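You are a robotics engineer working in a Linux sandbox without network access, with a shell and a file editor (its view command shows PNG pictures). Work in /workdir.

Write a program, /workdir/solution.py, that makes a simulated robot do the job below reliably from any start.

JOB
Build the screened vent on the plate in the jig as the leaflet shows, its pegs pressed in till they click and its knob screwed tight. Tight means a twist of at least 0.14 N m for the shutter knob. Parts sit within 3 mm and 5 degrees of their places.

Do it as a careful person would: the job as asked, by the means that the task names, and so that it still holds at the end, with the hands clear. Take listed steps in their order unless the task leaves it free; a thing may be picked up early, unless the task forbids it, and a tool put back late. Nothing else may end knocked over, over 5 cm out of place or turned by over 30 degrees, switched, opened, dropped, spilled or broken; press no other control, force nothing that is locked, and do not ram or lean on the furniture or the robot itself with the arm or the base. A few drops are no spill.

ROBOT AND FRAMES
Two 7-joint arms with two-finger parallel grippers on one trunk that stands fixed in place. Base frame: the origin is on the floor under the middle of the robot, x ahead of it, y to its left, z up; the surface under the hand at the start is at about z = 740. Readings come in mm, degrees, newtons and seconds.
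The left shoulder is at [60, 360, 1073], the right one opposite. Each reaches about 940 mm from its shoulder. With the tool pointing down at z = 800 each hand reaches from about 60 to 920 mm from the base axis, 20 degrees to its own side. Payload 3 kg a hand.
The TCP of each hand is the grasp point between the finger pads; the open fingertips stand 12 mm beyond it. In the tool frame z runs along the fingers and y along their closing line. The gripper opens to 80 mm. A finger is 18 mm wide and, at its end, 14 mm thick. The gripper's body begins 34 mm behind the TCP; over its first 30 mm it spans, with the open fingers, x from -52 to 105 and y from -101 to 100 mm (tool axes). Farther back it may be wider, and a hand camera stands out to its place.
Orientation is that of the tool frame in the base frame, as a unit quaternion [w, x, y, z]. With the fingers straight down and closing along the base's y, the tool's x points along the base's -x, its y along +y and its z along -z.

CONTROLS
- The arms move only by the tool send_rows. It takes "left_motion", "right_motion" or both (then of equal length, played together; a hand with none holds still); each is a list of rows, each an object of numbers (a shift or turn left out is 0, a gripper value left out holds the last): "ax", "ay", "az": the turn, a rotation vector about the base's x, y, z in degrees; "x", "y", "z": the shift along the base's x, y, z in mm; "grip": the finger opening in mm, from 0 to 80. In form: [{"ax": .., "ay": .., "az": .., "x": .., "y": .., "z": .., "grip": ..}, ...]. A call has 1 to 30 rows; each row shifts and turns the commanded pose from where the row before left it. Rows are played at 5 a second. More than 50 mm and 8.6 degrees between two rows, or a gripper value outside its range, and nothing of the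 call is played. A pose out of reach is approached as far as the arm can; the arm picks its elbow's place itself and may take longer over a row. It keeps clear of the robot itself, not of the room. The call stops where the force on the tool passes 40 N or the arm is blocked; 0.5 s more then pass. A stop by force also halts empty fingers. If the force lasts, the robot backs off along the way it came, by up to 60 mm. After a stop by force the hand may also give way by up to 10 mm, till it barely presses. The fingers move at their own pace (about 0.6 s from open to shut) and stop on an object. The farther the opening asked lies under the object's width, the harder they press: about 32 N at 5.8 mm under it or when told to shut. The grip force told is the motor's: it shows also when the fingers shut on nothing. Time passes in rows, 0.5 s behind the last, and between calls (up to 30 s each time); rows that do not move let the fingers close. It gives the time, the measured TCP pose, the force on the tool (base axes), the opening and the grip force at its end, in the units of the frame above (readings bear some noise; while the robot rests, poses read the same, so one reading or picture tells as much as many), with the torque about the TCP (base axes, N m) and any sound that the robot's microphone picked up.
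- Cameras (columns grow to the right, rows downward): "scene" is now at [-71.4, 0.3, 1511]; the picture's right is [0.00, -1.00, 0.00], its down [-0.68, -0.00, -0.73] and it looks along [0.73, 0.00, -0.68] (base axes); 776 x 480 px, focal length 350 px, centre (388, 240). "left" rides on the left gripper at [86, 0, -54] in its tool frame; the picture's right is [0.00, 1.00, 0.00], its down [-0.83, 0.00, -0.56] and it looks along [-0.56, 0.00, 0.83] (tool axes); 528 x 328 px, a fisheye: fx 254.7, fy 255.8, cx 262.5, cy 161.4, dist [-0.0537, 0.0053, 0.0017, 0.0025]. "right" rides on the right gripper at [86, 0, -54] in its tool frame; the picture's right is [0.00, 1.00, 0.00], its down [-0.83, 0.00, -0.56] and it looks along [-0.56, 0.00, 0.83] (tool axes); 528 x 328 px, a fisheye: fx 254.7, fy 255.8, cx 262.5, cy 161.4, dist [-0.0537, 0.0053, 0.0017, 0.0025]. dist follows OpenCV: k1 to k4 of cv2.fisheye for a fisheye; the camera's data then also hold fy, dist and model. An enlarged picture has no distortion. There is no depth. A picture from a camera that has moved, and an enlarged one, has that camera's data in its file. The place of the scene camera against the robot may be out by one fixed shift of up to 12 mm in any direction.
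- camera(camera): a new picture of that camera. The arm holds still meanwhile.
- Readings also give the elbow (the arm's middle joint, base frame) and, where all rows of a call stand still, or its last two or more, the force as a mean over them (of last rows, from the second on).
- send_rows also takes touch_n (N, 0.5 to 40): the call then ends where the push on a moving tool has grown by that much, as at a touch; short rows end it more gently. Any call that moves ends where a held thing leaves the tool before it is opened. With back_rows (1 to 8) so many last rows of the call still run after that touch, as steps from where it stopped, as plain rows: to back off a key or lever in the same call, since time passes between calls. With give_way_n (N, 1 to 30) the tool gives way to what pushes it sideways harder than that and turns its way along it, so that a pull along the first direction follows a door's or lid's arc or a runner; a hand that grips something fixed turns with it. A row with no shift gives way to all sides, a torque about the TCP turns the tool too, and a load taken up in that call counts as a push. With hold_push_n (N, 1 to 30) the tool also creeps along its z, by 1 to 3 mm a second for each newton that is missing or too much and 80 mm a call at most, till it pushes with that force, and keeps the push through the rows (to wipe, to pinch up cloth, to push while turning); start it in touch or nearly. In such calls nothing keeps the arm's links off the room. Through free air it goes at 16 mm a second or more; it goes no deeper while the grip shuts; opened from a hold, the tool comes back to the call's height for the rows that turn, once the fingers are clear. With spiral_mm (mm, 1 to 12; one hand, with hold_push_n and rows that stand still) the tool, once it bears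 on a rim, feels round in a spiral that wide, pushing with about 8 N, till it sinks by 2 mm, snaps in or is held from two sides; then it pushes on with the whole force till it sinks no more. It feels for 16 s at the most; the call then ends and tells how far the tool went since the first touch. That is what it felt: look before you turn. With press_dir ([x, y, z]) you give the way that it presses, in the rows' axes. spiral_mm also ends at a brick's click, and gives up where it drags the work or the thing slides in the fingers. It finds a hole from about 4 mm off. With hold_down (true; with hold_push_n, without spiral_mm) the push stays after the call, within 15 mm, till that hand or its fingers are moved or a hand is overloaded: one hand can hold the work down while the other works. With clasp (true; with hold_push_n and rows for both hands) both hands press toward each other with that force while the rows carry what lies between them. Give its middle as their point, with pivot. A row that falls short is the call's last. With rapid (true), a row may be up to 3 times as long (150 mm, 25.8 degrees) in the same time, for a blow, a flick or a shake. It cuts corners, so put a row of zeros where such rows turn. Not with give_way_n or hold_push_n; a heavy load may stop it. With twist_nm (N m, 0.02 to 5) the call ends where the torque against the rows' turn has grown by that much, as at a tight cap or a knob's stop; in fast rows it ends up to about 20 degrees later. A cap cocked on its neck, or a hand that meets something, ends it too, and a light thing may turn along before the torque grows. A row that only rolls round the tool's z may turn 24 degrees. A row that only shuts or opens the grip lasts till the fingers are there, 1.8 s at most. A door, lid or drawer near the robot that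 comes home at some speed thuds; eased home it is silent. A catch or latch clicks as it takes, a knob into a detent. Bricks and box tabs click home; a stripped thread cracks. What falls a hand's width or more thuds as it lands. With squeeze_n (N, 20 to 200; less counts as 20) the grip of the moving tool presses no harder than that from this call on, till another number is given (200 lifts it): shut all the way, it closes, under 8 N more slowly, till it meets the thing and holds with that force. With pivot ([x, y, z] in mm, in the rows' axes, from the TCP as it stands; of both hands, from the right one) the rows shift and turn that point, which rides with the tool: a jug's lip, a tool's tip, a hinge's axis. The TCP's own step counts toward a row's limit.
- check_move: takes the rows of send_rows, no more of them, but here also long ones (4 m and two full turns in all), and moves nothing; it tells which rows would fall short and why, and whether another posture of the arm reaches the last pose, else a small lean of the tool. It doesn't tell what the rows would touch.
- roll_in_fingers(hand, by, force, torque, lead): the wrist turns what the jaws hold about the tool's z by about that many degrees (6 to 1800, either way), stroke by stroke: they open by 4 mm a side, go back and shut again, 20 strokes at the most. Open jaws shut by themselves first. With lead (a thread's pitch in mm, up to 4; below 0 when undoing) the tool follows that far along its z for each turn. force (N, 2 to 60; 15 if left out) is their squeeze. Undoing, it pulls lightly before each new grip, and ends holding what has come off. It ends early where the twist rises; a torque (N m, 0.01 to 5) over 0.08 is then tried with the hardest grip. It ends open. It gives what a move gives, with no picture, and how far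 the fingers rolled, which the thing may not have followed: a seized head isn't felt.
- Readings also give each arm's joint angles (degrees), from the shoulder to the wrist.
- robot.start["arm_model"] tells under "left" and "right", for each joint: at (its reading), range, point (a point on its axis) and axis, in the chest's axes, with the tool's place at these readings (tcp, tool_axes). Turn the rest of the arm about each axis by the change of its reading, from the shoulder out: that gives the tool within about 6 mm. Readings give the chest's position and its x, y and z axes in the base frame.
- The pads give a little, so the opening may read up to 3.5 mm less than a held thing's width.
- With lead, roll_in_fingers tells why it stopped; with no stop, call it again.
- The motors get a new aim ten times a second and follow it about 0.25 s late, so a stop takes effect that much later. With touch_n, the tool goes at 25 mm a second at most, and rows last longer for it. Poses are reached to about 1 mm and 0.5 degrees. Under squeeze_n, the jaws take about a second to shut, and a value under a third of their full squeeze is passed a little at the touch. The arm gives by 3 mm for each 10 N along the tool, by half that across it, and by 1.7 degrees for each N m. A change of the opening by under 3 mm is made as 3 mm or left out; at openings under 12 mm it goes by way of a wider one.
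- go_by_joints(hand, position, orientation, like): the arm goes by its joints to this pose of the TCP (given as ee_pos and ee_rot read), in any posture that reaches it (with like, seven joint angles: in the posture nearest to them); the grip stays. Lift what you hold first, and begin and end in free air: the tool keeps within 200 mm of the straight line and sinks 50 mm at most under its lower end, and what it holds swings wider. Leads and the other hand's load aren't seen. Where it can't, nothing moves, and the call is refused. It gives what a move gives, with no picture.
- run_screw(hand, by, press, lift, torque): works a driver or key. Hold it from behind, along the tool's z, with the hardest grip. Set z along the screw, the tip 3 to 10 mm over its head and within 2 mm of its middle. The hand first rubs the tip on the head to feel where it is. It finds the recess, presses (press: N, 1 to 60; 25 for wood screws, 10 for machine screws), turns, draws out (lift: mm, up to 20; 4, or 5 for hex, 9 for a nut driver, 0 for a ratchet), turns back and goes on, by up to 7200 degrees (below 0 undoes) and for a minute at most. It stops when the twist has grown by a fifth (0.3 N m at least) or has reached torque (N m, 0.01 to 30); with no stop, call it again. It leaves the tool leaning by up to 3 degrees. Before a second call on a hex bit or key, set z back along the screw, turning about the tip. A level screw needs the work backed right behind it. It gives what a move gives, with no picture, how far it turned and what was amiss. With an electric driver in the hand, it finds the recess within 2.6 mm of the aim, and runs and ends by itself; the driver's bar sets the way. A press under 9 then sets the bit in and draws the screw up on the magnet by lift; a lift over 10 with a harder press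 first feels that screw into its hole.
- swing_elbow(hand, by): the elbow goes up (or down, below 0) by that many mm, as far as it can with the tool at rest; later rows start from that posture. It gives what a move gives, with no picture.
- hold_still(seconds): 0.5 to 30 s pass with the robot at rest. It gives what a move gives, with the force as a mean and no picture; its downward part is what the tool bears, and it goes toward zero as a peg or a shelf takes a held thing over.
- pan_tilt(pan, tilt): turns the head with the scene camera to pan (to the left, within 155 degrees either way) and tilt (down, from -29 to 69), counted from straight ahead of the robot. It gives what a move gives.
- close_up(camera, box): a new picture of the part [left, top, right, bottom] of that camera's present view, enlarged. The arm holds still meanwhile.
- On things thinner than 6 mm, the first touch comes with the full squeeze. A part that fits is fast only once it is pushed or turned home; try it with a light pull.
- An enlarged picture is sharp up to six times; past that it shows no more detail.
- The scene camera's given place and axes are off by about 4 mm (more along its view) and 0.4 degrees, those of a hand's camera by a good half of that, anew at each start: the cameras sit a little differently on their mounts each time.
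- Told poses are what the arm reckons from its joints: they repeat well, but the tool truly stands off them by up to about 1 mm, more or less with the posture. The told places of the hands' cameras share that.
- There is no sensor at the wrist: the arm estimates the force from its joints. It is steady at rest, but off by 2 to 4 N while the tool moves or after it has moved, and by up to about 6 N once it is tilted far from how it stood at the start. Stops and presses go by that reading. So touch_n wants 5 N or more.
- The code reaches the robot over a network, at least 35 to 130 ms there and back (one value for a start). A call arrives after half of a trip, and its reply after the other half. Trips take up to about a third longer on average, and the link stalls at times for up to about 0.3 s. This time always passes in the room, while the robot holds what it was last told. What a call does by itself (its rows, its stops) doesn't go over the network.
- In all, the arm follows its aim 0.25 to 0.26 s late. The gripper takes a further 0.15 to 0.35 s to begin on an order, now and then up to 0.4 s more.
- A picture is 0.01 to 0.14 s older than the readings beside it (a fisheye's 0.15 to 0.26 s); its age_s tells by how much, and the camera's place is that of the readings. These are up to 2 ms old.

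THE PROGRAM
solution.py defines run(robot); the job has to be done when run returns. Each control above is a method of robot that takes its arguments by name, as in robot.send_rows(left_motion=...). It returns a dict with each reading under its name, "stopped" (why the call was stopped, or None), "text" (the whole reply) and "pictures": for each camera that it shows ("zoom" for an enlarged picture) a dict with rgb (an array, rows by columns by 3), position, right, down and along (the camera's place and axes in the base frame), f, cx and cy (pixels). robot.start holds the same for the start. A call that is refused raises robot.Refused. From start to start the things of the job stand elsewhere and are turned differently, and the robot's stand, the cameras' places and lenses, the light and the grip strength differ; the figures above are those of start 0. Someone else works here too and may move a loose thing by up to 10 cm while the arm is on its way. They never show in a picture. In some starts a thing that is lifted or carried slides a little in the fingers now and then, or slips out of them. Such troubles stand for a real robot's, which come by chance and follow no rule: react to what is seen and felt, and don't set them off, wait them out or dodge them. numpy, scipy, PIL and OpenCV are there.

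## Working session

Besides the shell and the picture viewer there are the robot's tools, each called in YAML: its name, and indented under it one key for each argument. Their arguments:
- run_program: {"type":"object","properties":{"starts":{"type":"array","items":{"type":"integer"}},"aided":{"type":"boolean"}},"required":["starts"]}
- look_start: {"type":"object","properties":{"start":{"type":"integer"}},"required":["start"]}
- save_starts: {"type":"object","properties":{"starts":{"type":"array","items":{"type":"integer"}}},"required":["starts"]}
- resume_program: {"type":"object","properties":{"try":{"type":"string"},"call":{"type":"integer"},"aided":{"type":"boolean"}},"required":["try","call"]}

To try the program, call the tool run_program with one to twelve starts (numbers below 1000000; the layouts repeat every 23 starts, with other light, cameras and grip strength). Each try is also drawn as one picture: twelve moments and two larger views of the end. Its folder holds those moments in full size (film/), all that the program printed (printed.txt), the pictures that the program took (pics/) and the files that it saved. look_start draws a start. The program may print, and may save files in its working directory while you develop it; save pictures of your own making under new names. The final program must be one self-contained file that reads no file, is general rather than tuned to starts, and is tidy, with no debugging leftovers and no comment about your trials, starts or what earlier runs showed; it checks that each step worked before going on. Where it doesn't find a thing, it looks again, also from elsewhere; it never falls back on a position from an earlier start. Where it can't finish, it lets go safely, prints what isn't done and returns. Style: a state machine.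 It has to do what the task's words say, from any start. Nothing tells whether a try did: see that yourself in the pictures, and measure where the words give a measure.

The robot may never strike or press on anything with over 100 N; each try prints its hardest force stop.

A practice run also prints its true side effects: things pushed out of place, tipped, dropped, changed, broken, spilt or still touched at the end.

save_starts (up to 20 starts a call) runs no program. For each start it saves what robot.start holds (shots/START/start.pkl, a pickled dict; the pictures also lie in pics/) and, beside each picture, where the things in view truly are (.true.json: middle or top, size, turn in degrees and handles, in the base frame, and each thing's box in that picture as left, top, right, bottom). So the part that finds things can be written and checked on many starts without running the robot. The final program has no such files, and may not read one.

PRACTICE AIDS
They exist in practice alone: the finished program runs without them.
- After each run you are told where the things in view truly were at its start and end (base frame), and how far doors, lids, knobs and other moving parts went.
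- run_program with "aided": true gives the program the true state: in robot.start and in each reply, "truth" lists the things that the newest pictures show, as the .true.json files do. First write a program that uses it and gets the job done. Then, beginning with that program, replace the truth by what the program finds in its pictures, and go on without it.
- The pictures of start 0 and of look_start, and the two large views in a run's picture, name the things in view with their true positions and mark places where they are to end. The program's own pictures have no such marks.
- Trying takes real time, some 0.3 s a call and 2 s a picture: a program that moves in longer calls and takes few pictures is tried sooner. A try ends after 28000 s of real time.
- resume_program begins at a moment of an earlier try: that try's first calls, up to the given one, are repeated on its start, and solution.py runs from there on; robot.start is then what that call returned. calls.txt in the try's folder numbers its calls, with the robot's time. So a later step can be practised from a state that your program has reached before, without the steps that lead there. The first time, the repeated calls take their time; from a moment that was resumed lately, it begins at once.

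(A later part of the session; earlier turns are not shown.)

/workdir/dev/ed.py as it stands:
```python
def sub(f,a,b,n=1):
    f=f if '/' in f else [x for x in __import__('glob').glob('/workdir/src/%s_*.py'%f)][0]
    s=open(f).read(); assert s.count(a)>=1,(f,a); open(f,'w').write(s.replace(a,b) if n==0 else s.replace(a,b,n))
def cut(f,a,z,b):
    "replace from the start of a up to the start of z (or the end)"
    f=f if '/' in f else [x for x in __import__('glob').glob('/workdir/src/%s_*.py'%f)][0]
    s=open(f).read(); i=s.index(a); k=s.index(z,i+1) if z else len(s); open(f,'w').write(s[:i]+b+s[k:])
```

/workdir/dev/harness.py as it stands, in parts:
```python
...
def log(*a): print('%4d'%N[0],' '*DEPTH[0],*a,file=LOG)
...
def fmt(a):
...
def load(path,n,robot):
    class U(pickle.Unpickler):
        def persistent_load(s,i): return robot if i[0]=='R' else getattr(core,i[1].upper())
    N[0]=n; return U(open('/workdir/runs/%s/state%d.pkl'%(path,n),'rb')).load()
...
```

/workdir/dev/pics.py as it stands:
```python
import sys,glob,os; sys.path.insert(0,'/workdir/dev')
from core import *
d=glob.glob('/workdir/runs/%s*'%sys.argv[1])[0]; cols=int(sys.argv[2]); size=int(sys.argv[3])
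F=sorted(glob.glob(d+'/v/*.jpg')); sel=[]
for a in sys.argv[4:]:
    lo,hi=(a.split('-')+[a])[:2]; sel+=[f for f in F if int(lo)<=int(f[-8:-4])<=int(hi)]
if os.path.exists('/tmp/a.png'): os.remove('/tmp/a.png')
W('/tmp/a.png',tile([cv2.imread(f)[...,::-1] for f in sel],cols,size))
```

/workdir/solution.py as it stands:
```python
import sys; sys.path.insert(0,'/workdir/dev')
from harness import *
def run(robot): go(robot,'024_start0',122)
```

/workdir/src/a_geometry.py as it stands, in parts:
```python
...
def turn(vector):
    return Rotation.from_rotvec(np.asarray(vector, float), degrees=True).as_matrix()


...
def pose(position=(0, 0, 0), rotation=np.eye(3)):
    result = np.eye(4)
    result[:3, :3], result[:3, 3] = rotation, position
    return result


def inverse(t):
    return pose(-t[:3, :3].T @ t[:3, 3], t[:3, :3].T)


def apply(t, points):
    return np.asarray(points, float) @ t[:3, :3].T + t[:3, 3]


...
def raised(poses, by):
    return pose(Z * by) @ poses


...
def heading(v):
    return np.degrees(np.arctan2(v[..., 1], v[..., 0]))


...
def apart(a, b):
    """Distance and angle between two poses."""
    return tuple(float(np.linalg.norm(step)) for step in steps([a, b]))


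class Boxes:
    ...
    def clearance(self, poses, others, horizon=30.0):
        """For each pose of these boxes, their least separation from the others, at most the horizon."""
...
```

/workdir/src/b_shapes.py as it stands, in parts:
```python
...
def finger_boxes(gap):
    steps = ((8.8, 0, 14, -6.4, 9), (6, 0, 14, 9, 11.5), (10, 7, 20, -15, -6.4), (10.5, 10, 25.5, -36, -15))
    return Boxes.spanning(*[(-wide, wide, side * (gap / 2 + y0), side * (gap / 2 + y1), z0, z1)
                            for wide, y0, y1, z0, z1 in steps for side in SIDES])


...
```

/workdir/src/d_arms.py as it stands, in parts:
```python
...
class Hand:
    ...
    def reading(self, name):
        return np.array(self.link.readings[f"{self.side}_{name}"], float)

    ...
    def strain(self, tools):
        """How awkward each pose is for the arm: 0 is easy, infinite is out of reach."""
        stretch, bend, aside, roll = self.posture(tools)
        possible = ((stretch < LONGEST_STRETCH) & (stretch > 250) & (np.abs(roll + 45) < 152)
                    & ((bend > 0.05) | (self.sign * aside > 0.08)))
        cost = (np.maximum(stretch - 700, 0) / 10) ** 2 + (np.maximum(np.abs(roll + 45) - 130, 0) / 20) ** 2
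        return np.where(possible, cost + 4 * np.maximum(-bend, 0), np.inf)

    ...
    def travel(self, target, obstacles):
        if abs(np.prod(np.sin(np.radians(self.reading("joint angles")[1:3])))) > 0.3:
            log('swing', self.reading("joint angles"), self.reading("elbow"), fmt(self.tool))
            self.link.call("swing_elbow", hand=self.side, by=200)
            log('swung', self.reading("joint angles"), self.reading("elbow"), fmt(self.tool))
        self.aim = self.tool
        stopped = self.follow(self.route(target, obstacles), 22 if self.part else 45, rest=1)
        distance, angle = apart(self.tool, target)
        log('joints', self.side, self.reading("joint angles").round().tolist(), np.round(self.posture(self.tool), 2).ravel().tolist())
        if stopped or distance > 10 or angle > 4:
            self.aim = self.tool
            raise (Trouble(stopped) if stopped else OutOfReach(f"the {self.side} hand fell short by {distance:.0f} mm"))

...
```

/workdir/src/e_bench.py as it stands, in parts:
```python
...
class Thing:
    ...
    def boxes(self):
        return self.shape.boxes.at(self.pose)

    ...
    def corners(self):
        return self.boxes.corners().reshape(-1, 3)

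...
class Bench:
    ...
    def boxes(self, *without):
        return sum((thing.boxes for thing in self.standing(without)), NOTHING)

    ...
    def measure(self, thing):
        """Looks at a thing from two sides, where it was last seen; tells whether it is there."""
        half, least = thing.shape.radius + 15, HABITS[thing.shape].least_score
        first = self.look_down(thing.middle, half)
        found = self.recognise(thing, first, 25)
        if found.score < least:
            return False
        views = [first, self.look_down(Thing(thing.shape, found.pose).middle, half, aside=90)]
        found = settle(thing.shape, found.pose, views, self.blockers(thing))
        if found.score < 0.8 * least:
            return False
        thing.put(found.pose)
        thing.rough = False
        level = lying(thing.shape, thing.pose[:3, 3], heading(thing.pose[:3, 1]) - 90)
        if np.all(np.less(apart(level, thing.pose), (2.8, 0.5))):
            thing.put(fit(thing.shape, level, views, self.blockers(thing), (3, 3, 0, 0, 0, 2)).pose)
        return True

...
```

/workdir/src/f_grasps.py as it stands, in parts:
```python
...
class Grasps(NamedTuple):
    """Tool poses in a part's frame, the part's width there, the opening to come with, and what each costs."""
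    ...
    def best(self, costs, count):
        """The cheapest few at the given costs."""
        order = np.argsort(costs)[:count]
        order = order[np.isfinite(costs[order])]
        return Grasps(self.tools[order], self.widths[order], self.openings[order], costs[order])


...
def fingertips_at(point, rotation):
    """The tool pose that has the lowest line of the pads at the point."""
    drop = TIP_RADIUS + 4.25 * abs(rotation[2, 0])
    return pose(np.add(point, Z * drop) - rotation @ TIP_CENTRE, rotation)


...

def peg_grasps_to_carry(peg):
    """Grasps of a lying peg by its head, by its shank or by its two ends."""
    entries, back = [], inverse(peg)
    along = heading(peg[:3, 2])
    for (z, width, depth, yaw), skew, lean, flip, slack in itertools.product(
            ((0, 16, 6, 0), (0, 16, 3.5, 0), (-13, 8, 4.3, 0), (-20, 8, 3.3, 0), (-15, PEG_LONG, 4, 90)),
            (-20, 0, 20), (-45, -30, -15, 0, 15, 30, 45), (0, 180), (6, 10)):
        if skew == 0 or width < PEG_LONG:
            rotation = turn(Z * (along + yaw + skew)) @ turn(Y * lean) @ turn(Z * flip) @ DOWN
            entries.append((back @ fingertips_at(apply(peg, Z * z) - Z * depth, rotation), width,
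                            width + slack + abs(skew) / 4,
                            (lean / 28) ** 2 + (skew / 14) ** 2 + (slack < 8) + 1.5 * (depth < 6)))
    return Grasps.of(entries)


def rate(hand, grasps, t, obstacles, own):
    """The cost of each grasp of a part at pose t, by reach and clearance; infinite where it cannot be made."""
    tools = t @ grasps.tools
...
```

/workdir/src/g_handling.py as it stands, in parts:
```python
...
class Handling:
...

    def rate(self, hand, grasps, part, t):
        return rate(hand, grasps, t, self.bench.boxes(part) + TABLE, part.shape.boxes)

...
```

View /tmp/a.png

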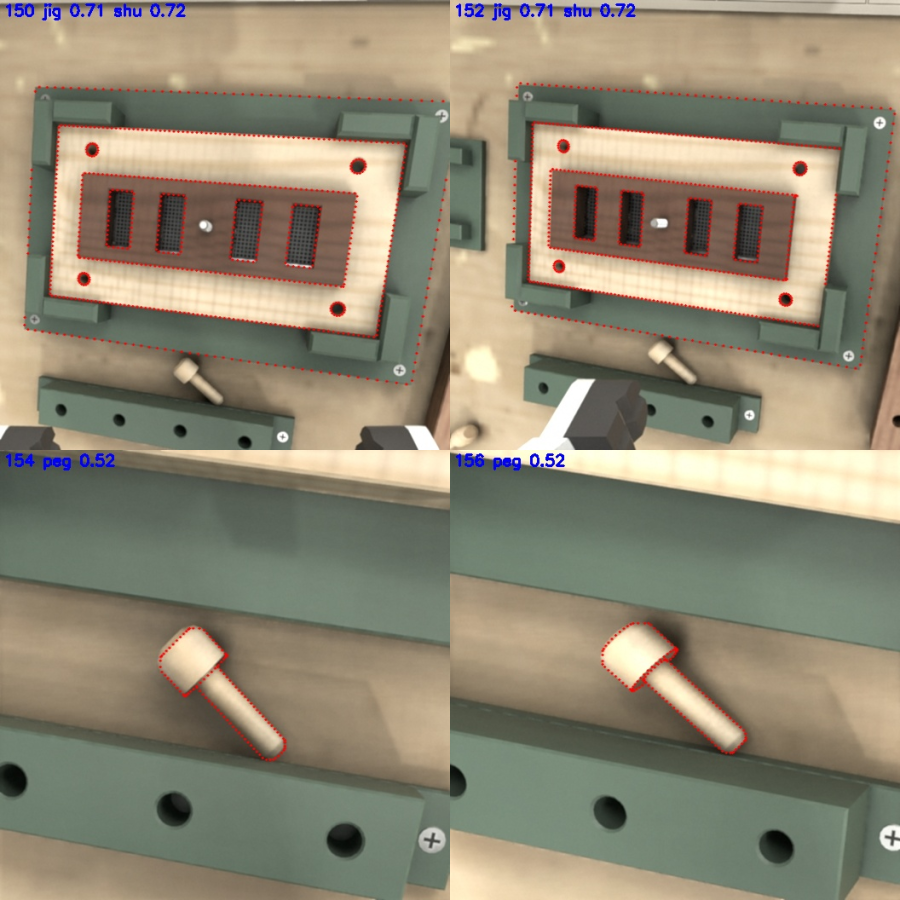

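```bash
cd /workdir; PYTHONPATH=dev python - <<'E'
from ed import *
cut('f','def peg_grasps_to_carry','def rate(','''def peg_grasps_to_carry(peg):
    """Grasps of a lying peg by its head, by its shank or, more or less askew, by its two ends."""
    holds = [(Z * z, depth, skew, width, width + abs(skew) / 4, (skew / 14) ** 2 + 1.5 * (depth < 6))
             for z, width, depth in ((0, 16, 6), (0, 16, 3.5), (-13, 8, 4.3), (-20, 8, 3.3)) for skew in (-20, 0, 20)]
    holds += [((0, aside - 1.5 * np.sign(skew), -15), 4.3, 90 - skew, PEG_LONG, PEG_LONG,
               2 + (skew / 18) ** 2 + abs(aside) / 3)
              for skew in range(-30, 31, 5) for aside in (-4, -2, 0, 2, 4) if abs(aside) + abs(skew) / 5 <= 6]
    entries, back, along = [], inverse(peg), heading(peg[:3, 2])
    for (middle, depth, yaw, width, span, cost), lean, flip, slack in itertools.product(
            holds, (-45, -30, -15, 0, 15, 30, 45), (0, 180), (6, 10)):
        rotation = turn(Z * (along + yaw)) @ turn(Y * lean) @ turn(Z * flip) @ DOWN
        point = np.maximum(apply(peg, middle) - Z * depth, (-np.inf, -np.inf, TABLE_HEIGHT + 1))
        entries.append((back @ fingertips_at(point, rotation), width, span + slack, cost + (lean / 28) ** 2 + (slack < 8)))
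    return Grasps.of(entries)


''')
E
cd /tmp/w; cat > t1.py <<'E'
import sys; sys.path.insert(0,'/workdir/dev')
from harness import *
j=load('025_start0',158,None); b=j.bench
for t in b.things: print(fmt(t))
p=[t for t in b.all(PEG) if t.pose[0,3]>690][0]
print(p.pose.round(2))
g=peg_grasps_to_carry(p.pose)
for h in b.hands:
    c=g.costs+j.handling.rate(h,g,p,p.pose); B=g.best(c,5)
    for t,w,o,cc in zip(*B): print(h.side,fmt(p.pose@t),w,o,round(cc,1), finger_boxes(o).clearance(raised(p.pose@t,4),b.boxes(p),8), apply(inverse(p.pose@t),apply(p.pose,[(0,5.6,6),(0,-5.6,6),(0,2.6,-36),(0,-2.6,-36)]))[:,:2].round(1).tolist())
E
python t1.py
```

```text
jig<809.8 -31.6 768.0 y0.0 z[-0.0, 0.0, 1.0]>
rack<669.7 -0.8 740.0 y90.0 z[-0.0, -0.0, 1.0]>
screen<810.0 -31.5 761.4 y-90.0 z[-0.01, 0.0, 1.0]>
shutter<808.3 -31.8 767.3 y90.0 z[-0.0, -0.0, 1.0]>
guide<843.2 -379.9 740.0 y-232.1 z[-0.0, 0.0, 1.0]>
guide<778.0 -210.7 735.6 y-4.3 z[0.0, -0.0, 1.0]>
stand<809.0 229.5 740.0 y89.8 z[0.0, -0.0, 1.0]>
leaflet<959.7 -42.0 740.0 y-0.1 z[-0.0, 0.0, 1.0]>
knob<656.5 -302.8 740.0 y-0.0 z[0.0, 0.0, 1.0]>
peg<567.9 -95.9 748.0 y-260.7 z[-0.16, 0.98, 0.14]>
peg<600.3 157.9 748.0 y-54.0 z[0.58, -0.8, 0.14]>
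peg<577.0 -172.4 748.0 y-210.8 z[-0.85, 0.51, 0.14]>
peg<707.8 -18.0 748.0 y51.7 z[0.61, 0.78, 0.14]>
[[  0.09  -0.79   0.61 707.79]
 [  0.11   0.62   0.78 -17.95]
 [ -0.99   0.     0.14 748.  ]
 [  0.     0.     0.     1.  ]]
```

```bash
cd /tmp/w; cat >> t1.py <<'E'
h=b.hands[1]; T=p.pose@g.tools; ob=b.boxes(p)+TABLE
rows=[]
for i in range(len(T)):
    if g.widths[i]==42:
        f=finger_boxes(g.openings[i]); rows.append((f.clearance(raised(T[i],4),ob,8)[0],f.clearance(T[i],ob,8)[0],BODY.clearance(T[i],ob,20)[0],h.strain(T[i])[0],g.openings[i],fmt(T[i])))
rows.sort(key=lambda r:-r[0])
for r in rows[:14]: print(np.round(r[:5],1),r[5])
print(b.all(JIG)[0].boxes.corners()[0][:,0].min(), b.all(RACK)[0].boxes.corners()[0][:,0].max(), apply(p.pose,[(0,0,0),(0,0,-36)]))
E
python t1.py | tail -17
```

```text
 [  0.     0.     0.     1.  ]]
[  0.7   0.7 -32.7   inf  48. ] <702.3 -29.4 754.1 y-188.3 z[-0.7, 0.1, -0.71]>
[  0.7   0.7 -20.3   inf  48. ] <702.3 -29.4 754.1 y-8.3 z[-0.7, 0.1, -0.71]>
[  0.4   0.4 -32.7   inf  52. ] <702.3 -29.4 754.1 y-188.3 z[-0.7, 0.1, -0.71]>
[  0.4   0.4 -20.3   inf  52. ] <702.3 -29.4 754.1 y-8.3 z[-0.7, 0.1, -0.71]>
[ -0.3  -0.3 -21.5   inf  48. ] <700.9 -29.2 754.3 y-188.3 z[-0.49, 0.07, -0.87]>
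[-0.3 -0.3 -4.3  inf 48. ] <700.9 -29.2 754.3 y-8.3 z[-0.49, 0.07, -0.87]>
[ -0.6  -0.6 -21.5   inf  52. ] <700.9 -29.2 754.3 y-188.3 z[-0.49, 0.07, -0.87]>
[-0.6 -0.6 -4.3  inf 52. ] <700.9 -29.2 754.3 y-8.3 z[-0.49, 0.07, -0.87]>
[-0.7 -0.7  3.6  0.  48. ] <699.2 -28.9 754.0 y-8.3 z[-0.26, 0.04, -0.97]>
[-0.7 -0.7 -5.5  0.  48. ] <699.2 -28.9 754.0 y-188.3 z[-0.26, 0.04, -0.97]>
[-1.  -1.   3.6  0.  52. ] <699.2 -28.9 754.0 y-8.3 z[-0.26, 0.04, -0.97]>
[-1.  -1.  -5.5  0.  52. ] <699.2 -28.9 754.0 y-188.3 z[-0.26, 0.04, -0.97]>
[ -2.4  -2.4 -31.8   inf  48. ] <702.2 -29.8 754.1 y-193.3 z[-0.69, 0.16, -0.71]>
[ -2.4  -2.4 -20.3   inf  48. ] <702.2 -29.8 754.1 y-13.3 z[-0.69, 0.16, -0.71]>
721.6901765963072 683.7579181808838 [[707.79072767 -17.95149512 748.00000873]
 [685.7098803  -45.9395954  742.98977701]]
```

```bash
cd /workdir; PYTHONPATH=dev python - <<'E'
from ed import *
sub('f','''    holds += [((0, aside - 1.5 * np.sign(skew), -15), 4.3, 90 - skew, PEG_LONG, PEG_LONG,
               2 + (skew / 18) ** 2 + abs(aside) / 3)
              for skew in range(-30, 31, 5) for aside in (-4, -2, 0, 2, 4) if abs(aside) + abs(skew) / 5 <= 6]
''','''    holds += [((0, aside + np.clip(skew / 10, -2, 2) * SGN, -15), 4.3, skew + 90, PEG_LONG - (skew / 17) ** 2,
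               PEG_LONG - (skew / 17) ** 2, 2 + (skew / 18) ** 2 + abs(aside) / 3)
              for skew in range(-40, 41, 5) for aside in (-4, -2, 0, 2, 4) if abs(aside) <= 5 - abs(skew) / 8]
'''.replace(' * SGN',''))
sub('e','''        if np.all(np.less(apart(level, thing.pose), (2.8, 0.5))):''','''        if thing.pose[2, 3] - level[2, 3] < 2.8 and apart(level, thing.pose)[1] < 0.5:''')
E
cd /tmp/w; python t1.py | tail -24 | head -12
```

```text
left <697.0 -28.4 753.1 y1.7 z[0.0, 0.0, -1.0]> 36.463667820069205 46.463667820069205 8.3 [1.99003259] [[-10.6, 18.2], [-19.2, 11.0], [13.8, -15.5], [9.8, -18.9]]
left <697.0 -28.4 753.1 y-178.3 z[0.0, 0.0, -1.0]> 36.463667820069205 46.463667820069205 8.3 [1.99003259] [[10.6, -18.2], [19.2, -11.0], [-13.8, 15.5], [-9.8, 18.9]]
left <697.0 -28.4 753.1 y-3.3 z[0.0, 0.0, -1.0]> 37.761245674740486 43.761245674740486 8.9 [0.94934581] [[-9.0, 19.1], [-18.2, 12.7], [12.4, -16.7], [8.2, -19.7]]
right <698.8 -28.5 754.0 y-3.3 z[-0.26, 0.01, -0.97]> 37.761245674740486 47.761245674740486 8.0 [2.15665875] [[-8.3, 19.1], [-17.1, 12.7], [10.9, -16.7], [6.8, -19.7]]
right <697.0 -28.4 753.1 y-183.3 z[0.0, 0.0, -1.0]> 37.761245674740486 47.761245674740486 8.0 [0.83600739] [[9.0, -19.1], [18.2, -12.7], [-12.4, 16.7], [-8.2, 19.7]]
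right <697.0 -28.4 753.1 y-3.3 z[0.0, 0.0, -1.0]> 37.761245674740486 47.761245674740486 8.0 [0.83600739] [[-9.0, 19.1], [-18.2, 12.7], [12.4, -16.7], [8.2, -19.7]]
right <698.8 -28.3 754.0 y1.7 z[-0.26, -0.01, -0.97]> 36.463667820069205 46.463667820069205 8.0 [3.15516099] [[-9.8, 18.2], [-18.1, 11.0], [12.3, -15.5], [8.4, -18.9]]
right <697.0 -28.4 753.1 y1.7 z[0.0, 0.0, -1.0]> 36.463667820069205 46.463667820069205 8.3 [1.99003259] [[-10.6, 18.2], [-19.2, 11.0], [13.8, -15.5], [9.8, -18.9]]
[-11.5 -11.5 -22.4   inf  48. ] <705.6 -35.2 754.1 y-218.3 z[-0.56, 0.44, -0.71]>
[-11.5 -11.5 -20.3   inf  48. ] <705.6 -35.2 754.1 y-38.3 z[-0.56, 0.44, -0.71]>
[-12.3 -12.3  -4.5   0.   48. ] <704.5 -34.3 754.3 y-38.3 z[-0.39, 0.31, -0.87]>
[-12.3 -12.3 -21.5   0.   48. ] <704.5 -34.3 754.3 y-218.3 z[-0.39, 0.31, -0.87]>
```

```bash
cd /workdir; sed -i "s/go(robot,.*/go(robot,'025_start0',152)/" solution.py; PYTHONPATH=dev python - <<'E'
from ed import *
sub('d',"""            log('swing', self.reading("joint angles"), self.reading("elbow"), fmt(self.tool))
""","")
sub('d',"""            log('swung', self.reading("joint angles"), self.reading("elbow"), fmt(self.tool))
""","")
sub('/workdir/dev/lg','locate |','locate | joints |swing_elbow|')
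E
```

```text
(no output)
```

resume_program:
  try: "025_start0"
  call: 152
  aided: true

```text
start 0: the program ran to its end; ended at 1279 s after 442 calls; force stops 0; side effects: none; picture: runs/026_start0/film.png
truly, at the start (base frame, mm): insect screen middle [810.0, 188.0, 756.0], turned 0.0 degrees; slotted shutter middle [726.0, 310.0, 759.0], turned 122.0 degrees; rebated guide middle [778.0, -210.0, 749.0], turned -4.0 degrees; rebated guide middle [844.0, -379.0, 749.0], turned 128.0 degrees; headed peg middle [572.0, -110.0, 747.0], turned -136.0 degrees; headed peg middle [591.0, -180.0, 747.0], turned -86.0 degrees; headed peg middle [593.0, 170.0, 747.0], turned -179.0 degrees; headed peg middle [700.0, -29.0, 747.0], turned -73.0 degrees; shutter knob middle [657.0, -303.0, 758.0], turned -9.0 degrees; vent plate middle [810.0, -30.0, 760.0], turned -90.0 degrees
truly, at the end (base frame, mm): insect screen middle [810.0, -30.0, 765.0], turned -90.0 degrees; slotted shutter middle [810.0, -30.0, 779.0], turned 90.0 degrees; rebated guide middle [770.0, -30.0, 777.0], turned 90.0 degrees; rebated guide middle [850.0, -30.0, 777.0], turned -90.0 degrees; headed peg middle [767.0, -115.0, 777.0], turned 167.0 degrees; headed peg middle [853.0, 55.0, 777.0], turned 101.0 degrees; headed peg middle [767.0, 55.0, 777.0], turned -168.0 degrees; headed peg middle [853.0, -115.0, 777.0], turned 38.0 degrees; shutter knob middle [810.0, -30.0, 797.0], turned -22.0 degrees
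clearing the room round the jig: the fingers missed the peg
done
```

```bash
cd /workdir; W=170 dev/lg 026 0 480 | grep -v -E "see_thing|recognise|touch_n': (12|10|9|8)\}.*gap [0-9.]+ *$|plan_direct|plan_at|let_go" | head -150
```

```text
 152 STATE CLEAR
 156 = plan_by_stages Plan 8.2 right g<-7.8 0.5 -12.8 y-11.2 z[0.94, 0.21, -0.28]> op48 goal<480.0 0.0 748.0 y60.0 z[0.5, 0.86, 0.14]> 
 156 pick peg<707.9 -18.0 748.0 y51.8 z[0.61, 0.78, 0.14]> Plan 8.2 right g<-7.8 0.5 -12.8 y-11.2 z[0.94, 0.21, -0.28]> op48 goal<480.0 0.0 748.0 y60.0 z[0.5, 0.86, 0.14]
 162 TROUBLE the fingers missed the peg
 165 STATE CLEAR
 171 = plan_by_stages Plan 0.6 left g<-6.4 -0.0 1.8 y-180.0 z[0.96, 0.0, -0.29]> op26 goal<480.0 0.0 748.0 y0.0 z[0.99, 0.0, 0.14]> 
 171 pick peg<721.3 -29.6 760.5 y-3.0 z[0.85, -0.04, 0.53]> Plan 0.6 left g<-6.4 -0.0 1.8 y-180.0 z[0.96, 0.0, -0.29]> op26 goal<480.0 0.0 748.0 y0.0 z[0.99, 0.0, 0.14]>
 181 held Fit 0.41/0.46 <719.5 -29.7 785.3 y-3.8 z[0.85, -0.05, 0.53]> moved <0.2 -0.1 -0.8 y0.0>
 181 set_down Plan 0.6 left g<-6.4 -0.0 1.8 y-180.0 z[0.96, 0.0, -0.29]> op26 goal<480.0 0.0 748.0 y0.0 z[0.99, 0.0, 0.14]>
 184 > left 9 {'touch_n': 6} [481.8, 0.3, 755.6] F [0.9, 0.0, 2.7] T [-0.03, 0.25, 0.09] gap 14.8 
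 186 STATE CLEAR
 186 STATE FAR_GUIDE
 191 holds Fit 0.64/0.66 <808.2 -29.6 765.9 y-269.8> [-0.3 0. -1.6] [-0.1 0.1 -1.6] [809.0, -30.0, 779.0] yaw90.0 tilt0 [768.0, 790.0]
 195 pick guide<842.9 -380.6 740.0 y-232.2> Plan 6.4 right g<82.7 0.0 25.2 y0.0 z[-0.5, 0.0, -0.87]> op45 goal<848.4 -31.6 769.3 y-90.0 z[-0.07, -0.0, 1.0]>
 203 held Fit 0.50/0.76 <842.1 -378.7 764.4 y-232.9 z[-0.0, 0.02, 1.0]> moved <-0.0 0.3 -0.2 y-0.2 z[0.02, -0.01, 1.0]>
 206 held Fit 0.59/0.86 <848.3 -32.1 789.8 y-89.7 z[-0.07, 0.09, 0.99]> moved <1.0 -0.5 -5.4 y0.4 z[-0.1, -0.01, 1.0]>
 206 lack [-0.36 1.15 -6.51] [ 0.79 2.52 16.83]
 208 held Fit 0.68/0.80 <848.4 -29.9 782.6 y-89.9 z[-0.08, -0.0, 1.0]> moved <-0.4 0.1 -0.3 y0.0 z[0.01, -0.0, 1.0]>
 208 lack [-0. 0.29 0.46] [0.37 0.35 0.66]
 209 > right 16 {'touch_n': 6} [847.1, -114.5, 795.0] F [-0.8, 2.0, -0.2] T [-0.01, 0.19, 0.05] gap 35.2 stopped in row 13 (right hand): the force on the tool changed by 
 209 height 0.7
 210 > right 6 {'touch_n': 6} [848.5, -114.4, 795.0] F [-1.6, 1.5, -0.8] T [-0.01, 0.22, -0.09] gap 35.2 stopped in row 6 (right hand): the force on the tool changed by a
 212 STATE FAR_GUIDE
 218 holds Fit 0.67/0.74 <849.5 -31.4 767.5 y-90.0> [-0. -0.2 0.6] [-0. -0.2 0.6] [850.0, -30.0, 777.0] yaw-90.0 tilt0 [768.0, 786.0]
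 218 STATE NEAR_GUIDE
 225 > right 9 {'touch_n': 8} [810.1, -30.2, 793.2] F [0.1, 1.0, -1.0] T [-0.1, 0.08, 0.09] gap 4.5 stopped in row 5 (right hand): the force on the tool changed by as muc
 233 pick guide<776.5 -211.1 740.0 y-4.3> Plan 0.1 right g<-19.8 0.0 24.0 y0.0 z[0.0, 0.0, -1.0]> op45 goal<771.2 -31.7 768.0 y-270.0>
 241 held Fit 0.68/0.78 <777.5 -210.1 765.5 y-4.0> moved <0.3 0.1 1.0 y0.0 z[-0.01, -0.01, 1.0]>
 244 held Fit 0.65/0.70 <770.8 -31.5 793.0 y89.6 z[-0.01, 0.01, 1.0]> moved <0.0 -0.2 0.5 y-0.2 z[0.01, 0.01, 1.0]>
 244 lack [ 0.51 1.17 -11. ] [ 1.5 1.38 11.83]
 246 held Fit 0.62/0.70 <771.6 -30.6 782.7 y-269.9 z[-0.02, -0.0, 1.0]> moved <-0.0 -0.2 0.0 y0.0 z[-0.0, 0.02, 1.0]>
 246 lack [-0.36 1.36 -0.66] [0.54 1.39 1.25]
 248 held Fit 0.63/0.69 <771.4 -28.9 782.4 y-269.9 z[-0.01, -0.0, 1.0]> moved <-0.0 -0.0 0.1 y0.0 z[-0.0, 0.01, 1.0]>
 248 lack [-0.05 -0.28 -0.32] [0.21 0.31 0.98]
 249 > right 17 {'touch_n': 6} [772.3, -49.4, 792.0] F [-1.1, 0.4, -1.0] T [0.07, -0.06, 0.08] gap 35.2 stopped in row 13 (right hand): the force on the tool changed by a
 249 height 1.5
 250 > right 6 {'touch_n': 6} [770.4, -49.5, 791.8] F [1.6, 0.3, -0.7] T [0.06, 0.08, -0.02] gap 35.2 stopped in row 6 (right hand): the force on the tool changed by as m
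 252 STATE NEAR_GUIDE
 257 holds Fit 0.66/0.72 <769.5 -30.3 766.7 y90.0> [-0.1 0.6 -0.2] [ 0.2 0.6 -0.2] [770.0, -30.0, 777.0] yaw90.0 tilt0 [768.0, 786.0]
 257 STATE PEGS
 263 pick peg<480.7 1.0 748.0 y0.1 z[0.99, 0.0, 0.14]> Plan 0.2 right g<-5.8 0.0 3.1 y-180.0 z[0.81, 0.0, -0.59]> op26 goal<852.8 -116.6 808.0 y50.0>
 272 held Fit 0.53/0.61 <480.4 2.3 774.4 y0.9 z[0.99, 0.02, 0.14]> moved <-0.6 0.1 1.3 y-0.0>
 275 held Fit 0.44/0.57 <839.6 -131.9 834.0 y50.4> moved <0.7 -0.1 -0.6 y-0.0>
 278 > right 13 {'touch_n': 6} [849.2, -119.9, 812.0] F [-2.0, 0.9, 0.9] T [-0.15, 0.09, -0.1] gap 14.8 stopped in row 12 (right hand): the force on the tool changed by a
 278 height 1.0
 284 > right 24 {'touch_n': 33.0} [857.4, -114.7, 811.7] F [-7.7, -2.7, 25.2] T [-0.15, 0.25, 0.09] gap 0.0 heard: snap
 284 KEYS {'stopped': None, 'clock': 572.2, 'head pan, tilt': [0.2, 43.0], 'heard': 'snap'}
 284 pressed [2. 1.2 1. ] {'snap'}
 291 holds Fit 0.77/0.82 <852.6 -115.3 791.5 y0.0> [0.1 0.1 0.9] [0.1 0.1 0.9] [853.0, -115.0, 777.0] yaw38.0 tilt0 [756.0, 798.0]
 291 STATE PEGS
 295 pick peg<577.0 -172.3 748.0 y-210.3 z[-0.86, 0.5, 0.14]> Plan 0.2 left g<-5.8 0.0 3.1 y-180.0 z[0.81, 0.0, -0.59]> op26 goal<852.7 53.4 808.0 y-70.0>
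 304 held Fit 0.62/0.70 <579.4 -173.1 774.2 y-211.7 z[-0.84, 0.52, 0.14]> moved <-1.8 -0.0 -1.2 y-0.0>
 306 held Fit 0.46/0.58 <845.2 73.1 832.7 y-69.9> moved <-0.0 0.0 0.7 y-0.0>
 309 > left 13 {'touch_n': 6} [851.6, 58.3, 811.0] F [-1.2, 0.0, 3.9] T [0.02, -0.19, -0.18] gap 14.8 
 309 height -1.3
 313 > left 30 {} [787.9, 81.5, 854.5] F [0.5, -0.1, -1.0] T [0.08, 0.0, 0.02] gap 25.8 left hand out of reach, approached as far as the arm can: row 8 (row 8: the arm is
 314 > left 14 {} [788.3, 81.7, 855.0] F [-0.4, 0.0, -0.5] T [0.12, -0.11, 0.06] gap 25.8 left hand out of reach, approached as far as the arm can: row 1 (row 1: the arm 
 317 > go_by_joints left 0 {'hand': 'left', 'position': [380.0, 540.0, 980.0], 'like': [0, 0, 0, 130, 0, 50, 0], 'orientation': [0.0, 0.0, 1.0, 0.0]} [380.2, 540.2, 980.3
 321 > left 24 {'touch_n': 33.0} [856.1, 52.7, 813.2] F [-7.1, 3.6, 24.7] T [-0.05, 0.19, -0.08] gap 0.0 heard: snap
 321 pressed [ 1.8 -0.3 2.2] {'snap'}
 327 holds Fit 0.68/0.72 <851.6 54.2 792.4 y0.0> [-0.4 -0.3 -0. ] [-0.4 -0.3 -0. ] [853.0, 55.0, 777.0] yaw101.0 tilt0 [756.0, 799.0]
 327 STATE PEGS
 332 pick peg<568.1 -96.2 748.0 y-260.8 z[-0.16, 0.98, 0.14]> Plan 0.8 left g<-5.8 0.0 2.5 y-180.0 z[0.87, 0.0, -0.5]> op26 goal<766.8 -116.7 808.0 y0.0>
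 341 held Fit 0.68/0.73 <568.2 -98.1 774.0 y-261.4 z[-0.15, 0.98, 0.13]> moved <-1.4 -0.1 0.5 y0.0>
 343 held Fit 0.51/0.54 <745.3 -114.8 834.0 y-0.2> moved <0.4 0.9 0.3 y-0.0>
 346 > left 13 {'touch_n': 6} [760.9, -115.6, 808.7] F [-0.6, 4.2, 3.9] T [-0.26, -0.07, -0.42] gap 14.8 
 346 height -0.8
 354 > right 24 {'touch_n': 33.0} [768.9, -116.1, 810.5] F [-9.2, -4.5, 27.2] T [0.03, 0.05, 0.1] gap 0.0 heard: snap
 354 pressed [2.1 0.6 0.5] {'snap'}
 362 holds Fit 0.73/0.78 <766.4 -115.9 792.4 y0.0> [-0.2 0. 0.6] [-0.2 0. 0.6] [767.0, -115.0, 777.0] yaw167.0 tilt0 [756.0, 799.0]
 362 STATE PEGS
 368 = plan_by_stages Plan 0.2 left g<-5.4 0.0 0.8 y0.0 z[0.99, 0.0, -0.14]> op26 goal<480.0 110.0 748.0 y-60.0 z[0.5, -0.86, 0.14]> 
 368 pick peg<600.8 158.1 748.0 y-54.0 z[0.58, -0.8, 0.14]> Plan 0.2 left g<-5.4 0.0 0.8 y0.0 z[0.99, 0.0, -0.14]> op26 goal<480.0 110.0 748.0 y-60.0 z[0.5, -0.86, 0.14]>
 376 held Fit 0.53/0.54 <600.7 157.6 775.2 y-54.5 z[0.58, -0.81, 0.14]> moved <-2.3 0.0 0.9 y0.0>
 376 set_down Plan 0.2 left g<-5.4 0.0 0.8 y0.0 z[0.99, 0.0, -0.14]> op26 goal<480.0 110.0 748.0 y-60.0 z[0.5, -0.86, 0.14]>
 379 > left 9 {'touch_n': 6} [480.0, 110.4, 752.3] F [0.1, -0.5, 2.5] T [-0.04, 0.13, 0.04] gap 14.6 
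 386 pick peg<479.1 111.1 748.0 y-59.4 z[0.5, -0.85, 0.14]> Plan 0.2 right g<-5.8 0.0 3.1 y-180.0 z[0.81, 0.0, -0.59]> op26 goal<766.7 53.3 808.0 y0.0>
 395 held Fit 0.68/0.79 <480.2 114.1 774.3 y-59.5 z[0.5, -0.85, 0.14]> moved <-1.1 0.1 0.6 y-0.0>
 398 held Fit 0.56/0.69 <746.6 53.9 831.8 y-0.1> moved <2.5 -0.1 -1.5 y-0.0>
 401 > right 13 {'touch_n': 6} [759.4, 54.9, 812.6] F [-0.4, -0.7, -1.2] T [-0.03, 0.08, 0.12] gap 14.8 stopped in row 13 (right hand): the force on the tool changed by a
 401 height 0.7
 409 > left 24 {'touch_n': 33.0} [768.5, 52.2, 811.0] F [-7.4, 2.8, 26.0] T [-0.01, 0.15, 0.21] gap 0.0 heard: snap
 409 pressed [ 1.8 -1.1 1. ] {'snap'}
 415 holds Fit 0.70/0.74 <766.1 54.6 791.7 y0.0> [ 0. 0.1 -0.1] [ 0. 0.1 -0.1] [767.0, 55.0, 777.0] yaw-168.0 tilt0 [756.0, 799.0]
 415 STATE PEGS
 415 STATE KNOB
 422 pick knob<656.5 -303.0 740.0 y-0.0> Plan 0.1 right g<-1.2 -0.3 32.1 y15.0 z[0.17, 0.04, -0.98]> op43 goal<809.8 -31.6 784.5 y0.0>
 430 held Fit 0.46/0.48 <658.3 -302.4 764.6 y0.1 z[0.0, -0.01, 1.0]> moved <1.3 0.1 -0.4 y-0.0>
 432 held Fit 0.39/0.41 <809.1 -30.8 811.5 y-0.0> moved <0.3 0.1 -0.3 y0.0>
 432 lack [ 1.68 0.08 -19.9 ] [ 2.12 0.52 20.03]
 434 held Fit 0.49/0.51 <810.8 -31.1 791.6 y1.5> moved <0.0 -0.0 -0.0 y0.0>
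 434 lack [ 0.22 -0.2 0.1 ] [0.31 0.37 0.24]
 435 > right 17 {'touch_n': 6} [809.1, -31.5, 817.4] F [-0.2, 1.2, 0.7] T [-0.01, -0.13, 0.07] gap 29.7 stopped in row 15 (right hand): the force on the tool changed by a
 435 height 0.0
 437 STATE KNOB
 443 holds Fit 0.79/0.80 <809.6 -31.3 783.7 y-0.0> [ 0.2 -0.5 5.6] [ 0.2 -0.5 5.6] [810.0, -31.0, 803.0] yaw-21.0 tilt0 [784.0, 821.0]
 443 STATE TIGHTEN
 450 > right 16 {'twist_nm': 0.3} [808.4, -29.3, 816.1] F [-2.3, 0.5, 3.5] T [0.13, -0.33, 0.01] gap 29.8 
 450 stroke 0 100 [809.0, -30.0, 802.0] yaw-122.0 tilt0 [784.0, 821.0] [809.0, -30.0, 779.0] yaw90.0 tilt0 [768.0, 790.0]
 454 > right 16 {'twist_nm': 0.3} [807.7, -30.0, 816.2] F [-1.0, -0.7, 2.6] T [0.12, -0.15, 0.12] gap 29.6 
 454 stroke 1 100 [810.0, -31.0, 802.0] yaw138.0 tilt0 [784.0, 821.0] [810.0, -31.0, 779.0] yaw89.0 tilt0 [768.0, 790.0]
 459 > right 16 {'twist_nm': 0.3} [806.9, -30.1, 815.8] F [2.5, -2.5, 2.0] T [0.16, -0.11, 0.15] gap 29.7 
 459 stroke 2 100 [809.0, -31.0, 802.0] yaw38.0 tilt1 [783.0, 821.0] [809.0, -31.0, 779.0] yaw90.0 tilt0 [768.0, 790.0]
 464 > right 16 {'twist_nm': 0.3} [807.2, -30.9, 815.4] F [3.1, -1.0, 2.8] T [0.02, -0.12, -0.08] gap 29.7 
 464 stroke 3 100 [809.0, -32.0, 802.0] yaw-62.0 tilt1 [783.0, 821.0] [809.0, -32.0, 779.0] yaw90.0 tilt1 [768.0, 791.0]
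 468 > right 16 {'twist_nm': 0.3} [808.5, -28.8, 815.3] F [-0.7, 1.1, 0.9] T [0.02, -0.19, -0.13] gap 29.9 
 468 stroke 4 100 [809.0, -29.0, 801.0] yaw-162.0 tilt0 [783.0, 820.0] [809.0, -29.0, 779.0] yaw90.0 tilt0 [768.0, 790.0]
 472 > right 16 {'twist_nm': 0.3} [807.9, -29.6, 815.5] F [-0.2, -0.4, 0.0] T [0.04, -0.1, 0.04] gap 29.7 
 472 stroke 5 100 [809.0, -30.0, 801.0] yaw98.0 tilt0 [782.0, 819.0] [809.0, -30.0, 779.0] yaw90.0 tilt0 [768.0, 790.0]
 476 > right 16 {'twist_nm': 0.3} [807.5, -30.6, 815.8] F [0.9, 0.9, -0.8] T [-0.16, -0.02, -0.04] gap 29.8 
 476 stroke 6 100 [809.0, -31.0, 801.0] yaw-1.0 tilt0 [782.0, 819.0] [809.0, -31.0, 779.0] yaw90.0 tilt0 [768.0, 791.0]
```

View /workdir/runs/026_start0/film.png

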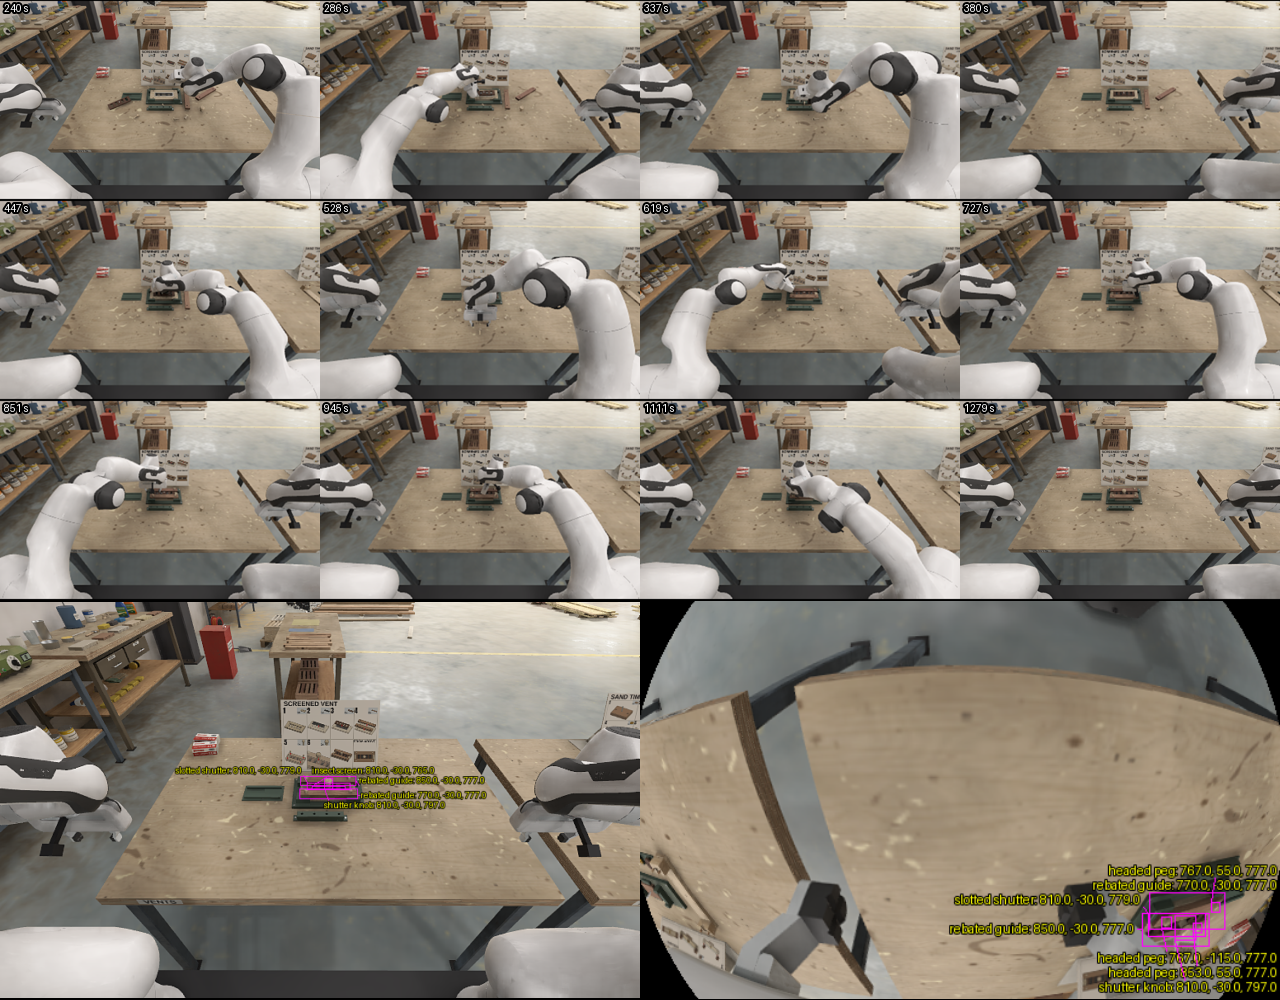

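```bash
cd /workdir; W=200 dev/lg 026 520 600 | grep -v -E "see_thing|recognise" | tail -32; W=200 dev/lg 026 157 166; grep -E "^ +(31[0-9]|320) " runs/026_start0/log.txt | cut -c1-420;  python dev/pics.py 026 3 400 158-171
```

```text
 520 stroke 15 100 [810.0, -28.0, 798.0] yaw-179.0 tilt0 [780.0, 817.0] [810.0, -28.0, 779.0] yaw90.0 tilt0 [768.0, 790.0]
 525 > right 16 {'twist_nm': 0.3} [805.3, -25.5, 813.3] F [-1.1, 1.7, 0.6] T [-0.05, -0.16, -0.05] gap 29.7 
 525 stroke 16 100 [810.0, -27.0, 799.0] yaw81.0 tilt0 [780.0, 817.0] [810.0, -27.0, 780.0] yaw90.0 tilt0 [769.0, 791.0]
 530 > right 16 {'twist_nm': 0.3} [804.9, -25.9, 811.5] F [-0.8, -0.2, 0.2] T [-0.02, -0.29, -0.05] gap 29.6 
 530 stroke 17 100 [810.0, -28.0, 798.0] yaw-19.0 tilt0 [779.0, 816.0] [810.0, -28.0, 779.0] yaw90.0 tilt0 [768.0, 790.0]
 535 > right 16 {'twist_nm': 0.3} [805.5, -25.3, 811.8] F [-1.6, 0.5, 0.1] T [-0.06, -0.19, 0.14] gap 29.7 
 535 stroke 18 100 [810.0, -27.0, 797.0] yaw-119.0 tilt0 [779.0, 816.0] [810.0, -27.0, 779.0] yaw89.0 tilt0 [768.0, 790.0]
 540 > right 16 {'twist_nm': 0.3} [805.3, -25.7, 811.5] F [-1.9, -0.3, 0.0] T [0.13, -0.35, 0.06] gap 29.6 
 540 stroke 19 100 [810.0, -28.0, 797.0] yaw142.0 tilt0 [779.0, 816.0] [810.0, -28.0, 779.0] yaw89.0 tilt0 [768.0, 791.0]
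 545 > right 16 {'twist_nm': 0.3} [805.0, -26.5, 811.2] F [0.1, 0.3, 0.4] T [0.0, -0.02, 0.02] gap 29.8 
 545 stroke 20 100 [810.0, -29.0, 797.0] yaw42.0 tilt0 [778.0, 815.0] [810.0, -29.0, 779.0] yaw90.0 tilt0 [768.0, 790.0]
 550 > right 16 {'twist_nm': 0.3} [804.6, -28.4, 812.5] F [-0.3, 0.2, 2.1] T [-0.07, -0.07, -0.11] gap 29.6 stopped in row 15 (right hand): the torque grew by the amount asked; the commanded pose is n
 550 stroke 21 87 [810.0, -29.0, 797.0] yaw-21.0 tilt0 [778.0, 816.0] [810.0, -29.0, 779.0] yaw91.0 tilt0 [768.0, 791.0]
 554 > right 30 {'twist_nm': 0.3} [809.1, -32.7, 811.5] F [-1.7, 1.1, 1.4] T [-0.11, 0.01, -0.23] gap 29.6 stopped in row 4 (right hand): the torque grew by the amount asked; the commanded pose is now
 554 stroke 22 2 [810.0, -30.0, 797.0] yaw-22.0 tilt0 [778.0, 815.0] [810.0, -30.0, 779.0] yaw90.0 tilt0 [768.0, 790.0]
 556 STATE CHECK
 561 holds Fit 0.52/0.57 <809.5 -30.6 766.1 y89.9> [-0. 0.5 -0.9] [ 0.4 0.6 -0.9] [810.0, -30.0, 779.0] yaw90.0 tilt0 [768.0, 790.0]
 561 CHECK True
 565 holds Fit 0.76/0.80 <849.5 -31.2 767.8 y-89.9> [0.3 0.3 0.8] [0.5 0.3 0.8] [850.0, -30.0, 777.0] yaw-90.0 tilt0 [768.0, 786.0]
 565 CHECK True
 569 holds Fit 0.68/0.80 <769.7 -31.0 768.8 y-269.9> [-0.4 0.1 1.2] [-0.2 0.1 1.2] [770.0, -30.0, 777.0] yaw90.0 tilt0 [768.0, 786.0]
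 569 CHECK True
 573 holds Fit 0.79/0.84 <852.2 -115.5 791.4 y0.0> [-0.4 0.1 1.1] [-0.4 0.1 1.1] [853.0, -115.0, 777.0] yaw38.0 tilt0 [756.0, 799.0]
 573 CHECK True
 578 holds Fit 0.67/0.71 <852.1 54.6 792.8 y-0.0> [ 0.2 -0. -0.6] [ 0.2 -0. -0.6] [853.0, 55.0, 777.0] yaw101.0 tilt0 [756.0, 799.0]
 578 CHECK True
 583 holds Fit 0.76/0.82 <766.2 -115.8 792.0 y0.0> [-0. -0.3 1.1] [-0. -0.3 1.1] [767.0, -115.0, 777.0] yaw167.0 tilt0 [756.0, 799.0]
 583 CHECK True
 588 holds Fit 0.73/0.77 <765.5 54.3 791.6 y0.0> [0.5 0.4 1.5] [0.5 0.4 1.5] [767.0, 55.0, 777.0] yaw-168.0 tilt0 [756.0, 799.0]
 588 CHECK True
 593 holds Fit 0.67/0.69 <809.5 -30.0 777.0 y0.0> [-0.2 2.2 -1.3] [-0.2 2.2 -1.3] [810.0, -30.0, 797.0] yaw-22.0 tilt0 [778.0, 815.0]
 593 CHECK True
 158 = see_thing Fit 0.55/0.57 <709.5 -17.1 748.6 y52.2 z[0.61, 0.78, 0.14]> 
 160 > right 6 {'touch_n': 12} [700.7, -27.7, 767.4] F [-0.4, 1.0, 0.8] T [-0.02, -0.09, 0.2] gap 47.7 
 161 > right 9 {'touch_n': 9} [701.0, -27.7, 754.1] F [-1.6, 0.0, 1.1] T [0.0, -0.09, 0.04] gap 47.7 
 162 TROUBLE the fingers missed the peg
 165 STATE CLEAR
 311  plan_at <852.7 53.4 798.5 y0.0 z[0.0, 0.0, 1.0]> [peg<852.9 54.6 807.3 y-69.8 z[0.0, -0.01, 1.0]>]
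 311   =  Plan 1.3 left g<1.5 -0.4 12.5 y-195.0 z[0.33, -0.09, -0.94]> op0 goal<852.7 53.4 798.5 y0.0 z[0.0, 0.0, 1.0]> 
 312    > swing_elbow left 0 {'hand': 'left', 'by': 200} [850.9, 58.5, 853.9] F [-0.9, 1.2, -0.8] T [-0.17, -0.21, -0.16] gap 25.8 left hand out of reach, approached as far as the arm can: row 1
 313    > send_rows left 30 {} [787.9, 81.5, 854.5] F [0.5, -0.1, -1.0] T [0.08, 0.0, 0.02] gap 25.8 left hand out of reach, approached as far as the arm can: row 8 (row 8: the arm is stretched; short by 7.0 mm and 6.0 degrees)
 314    > send_rows left 14 {} [788.3, 81.7, 855.0] F [-0.4, 0.0, -0.5] T [0.12, -0.11, 0.06] gap 25.8 left hand out of reach, approached as far as the arm can: row 1 (row 1: the arm is stretched; short by 7.0 mm and 7.0 degrees)
 314  joints left [3.0, 82.0, 28.0, 26.0, 20.0, 86.0, 72.0] [720.28, 0.99, -0.13, 68.78]
 315    > swing_elbow left 0 {'hand': 'left', 'by': 200} [788.1, 81.5, 854.7] F [-1.0, -0.5, -0.7] T [0.14, -0.12, 0.05] gap 25.8 left hand out of reach, approached as far as the arm can: row 1
 316  joints left [-34.0, -24.0, 5.0, 158.0, 3.0, 46.0, -32.0] [301.82, 0.72, -0.0, -29.66]
 317    > go_by_joints left 0 {'hand': 'left', 'position': [380.0, 540.0, 980.0], 'like': [0, 0, 0, 130, 0, 50, 0], 'orientation': [0.0, 0.0, 1.0, 0.0]} [380.2, 540.2, 980.3] F [1.5, -0.1, 0.4] T [-0.08, 0.26, 0.05] gap 25.8 
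 318  joints left [14.0, 67.0, 14.0, 53.0, -20.0, 42.0, -165.0] [700.59, 0.66, 0.02, -171.74]
```

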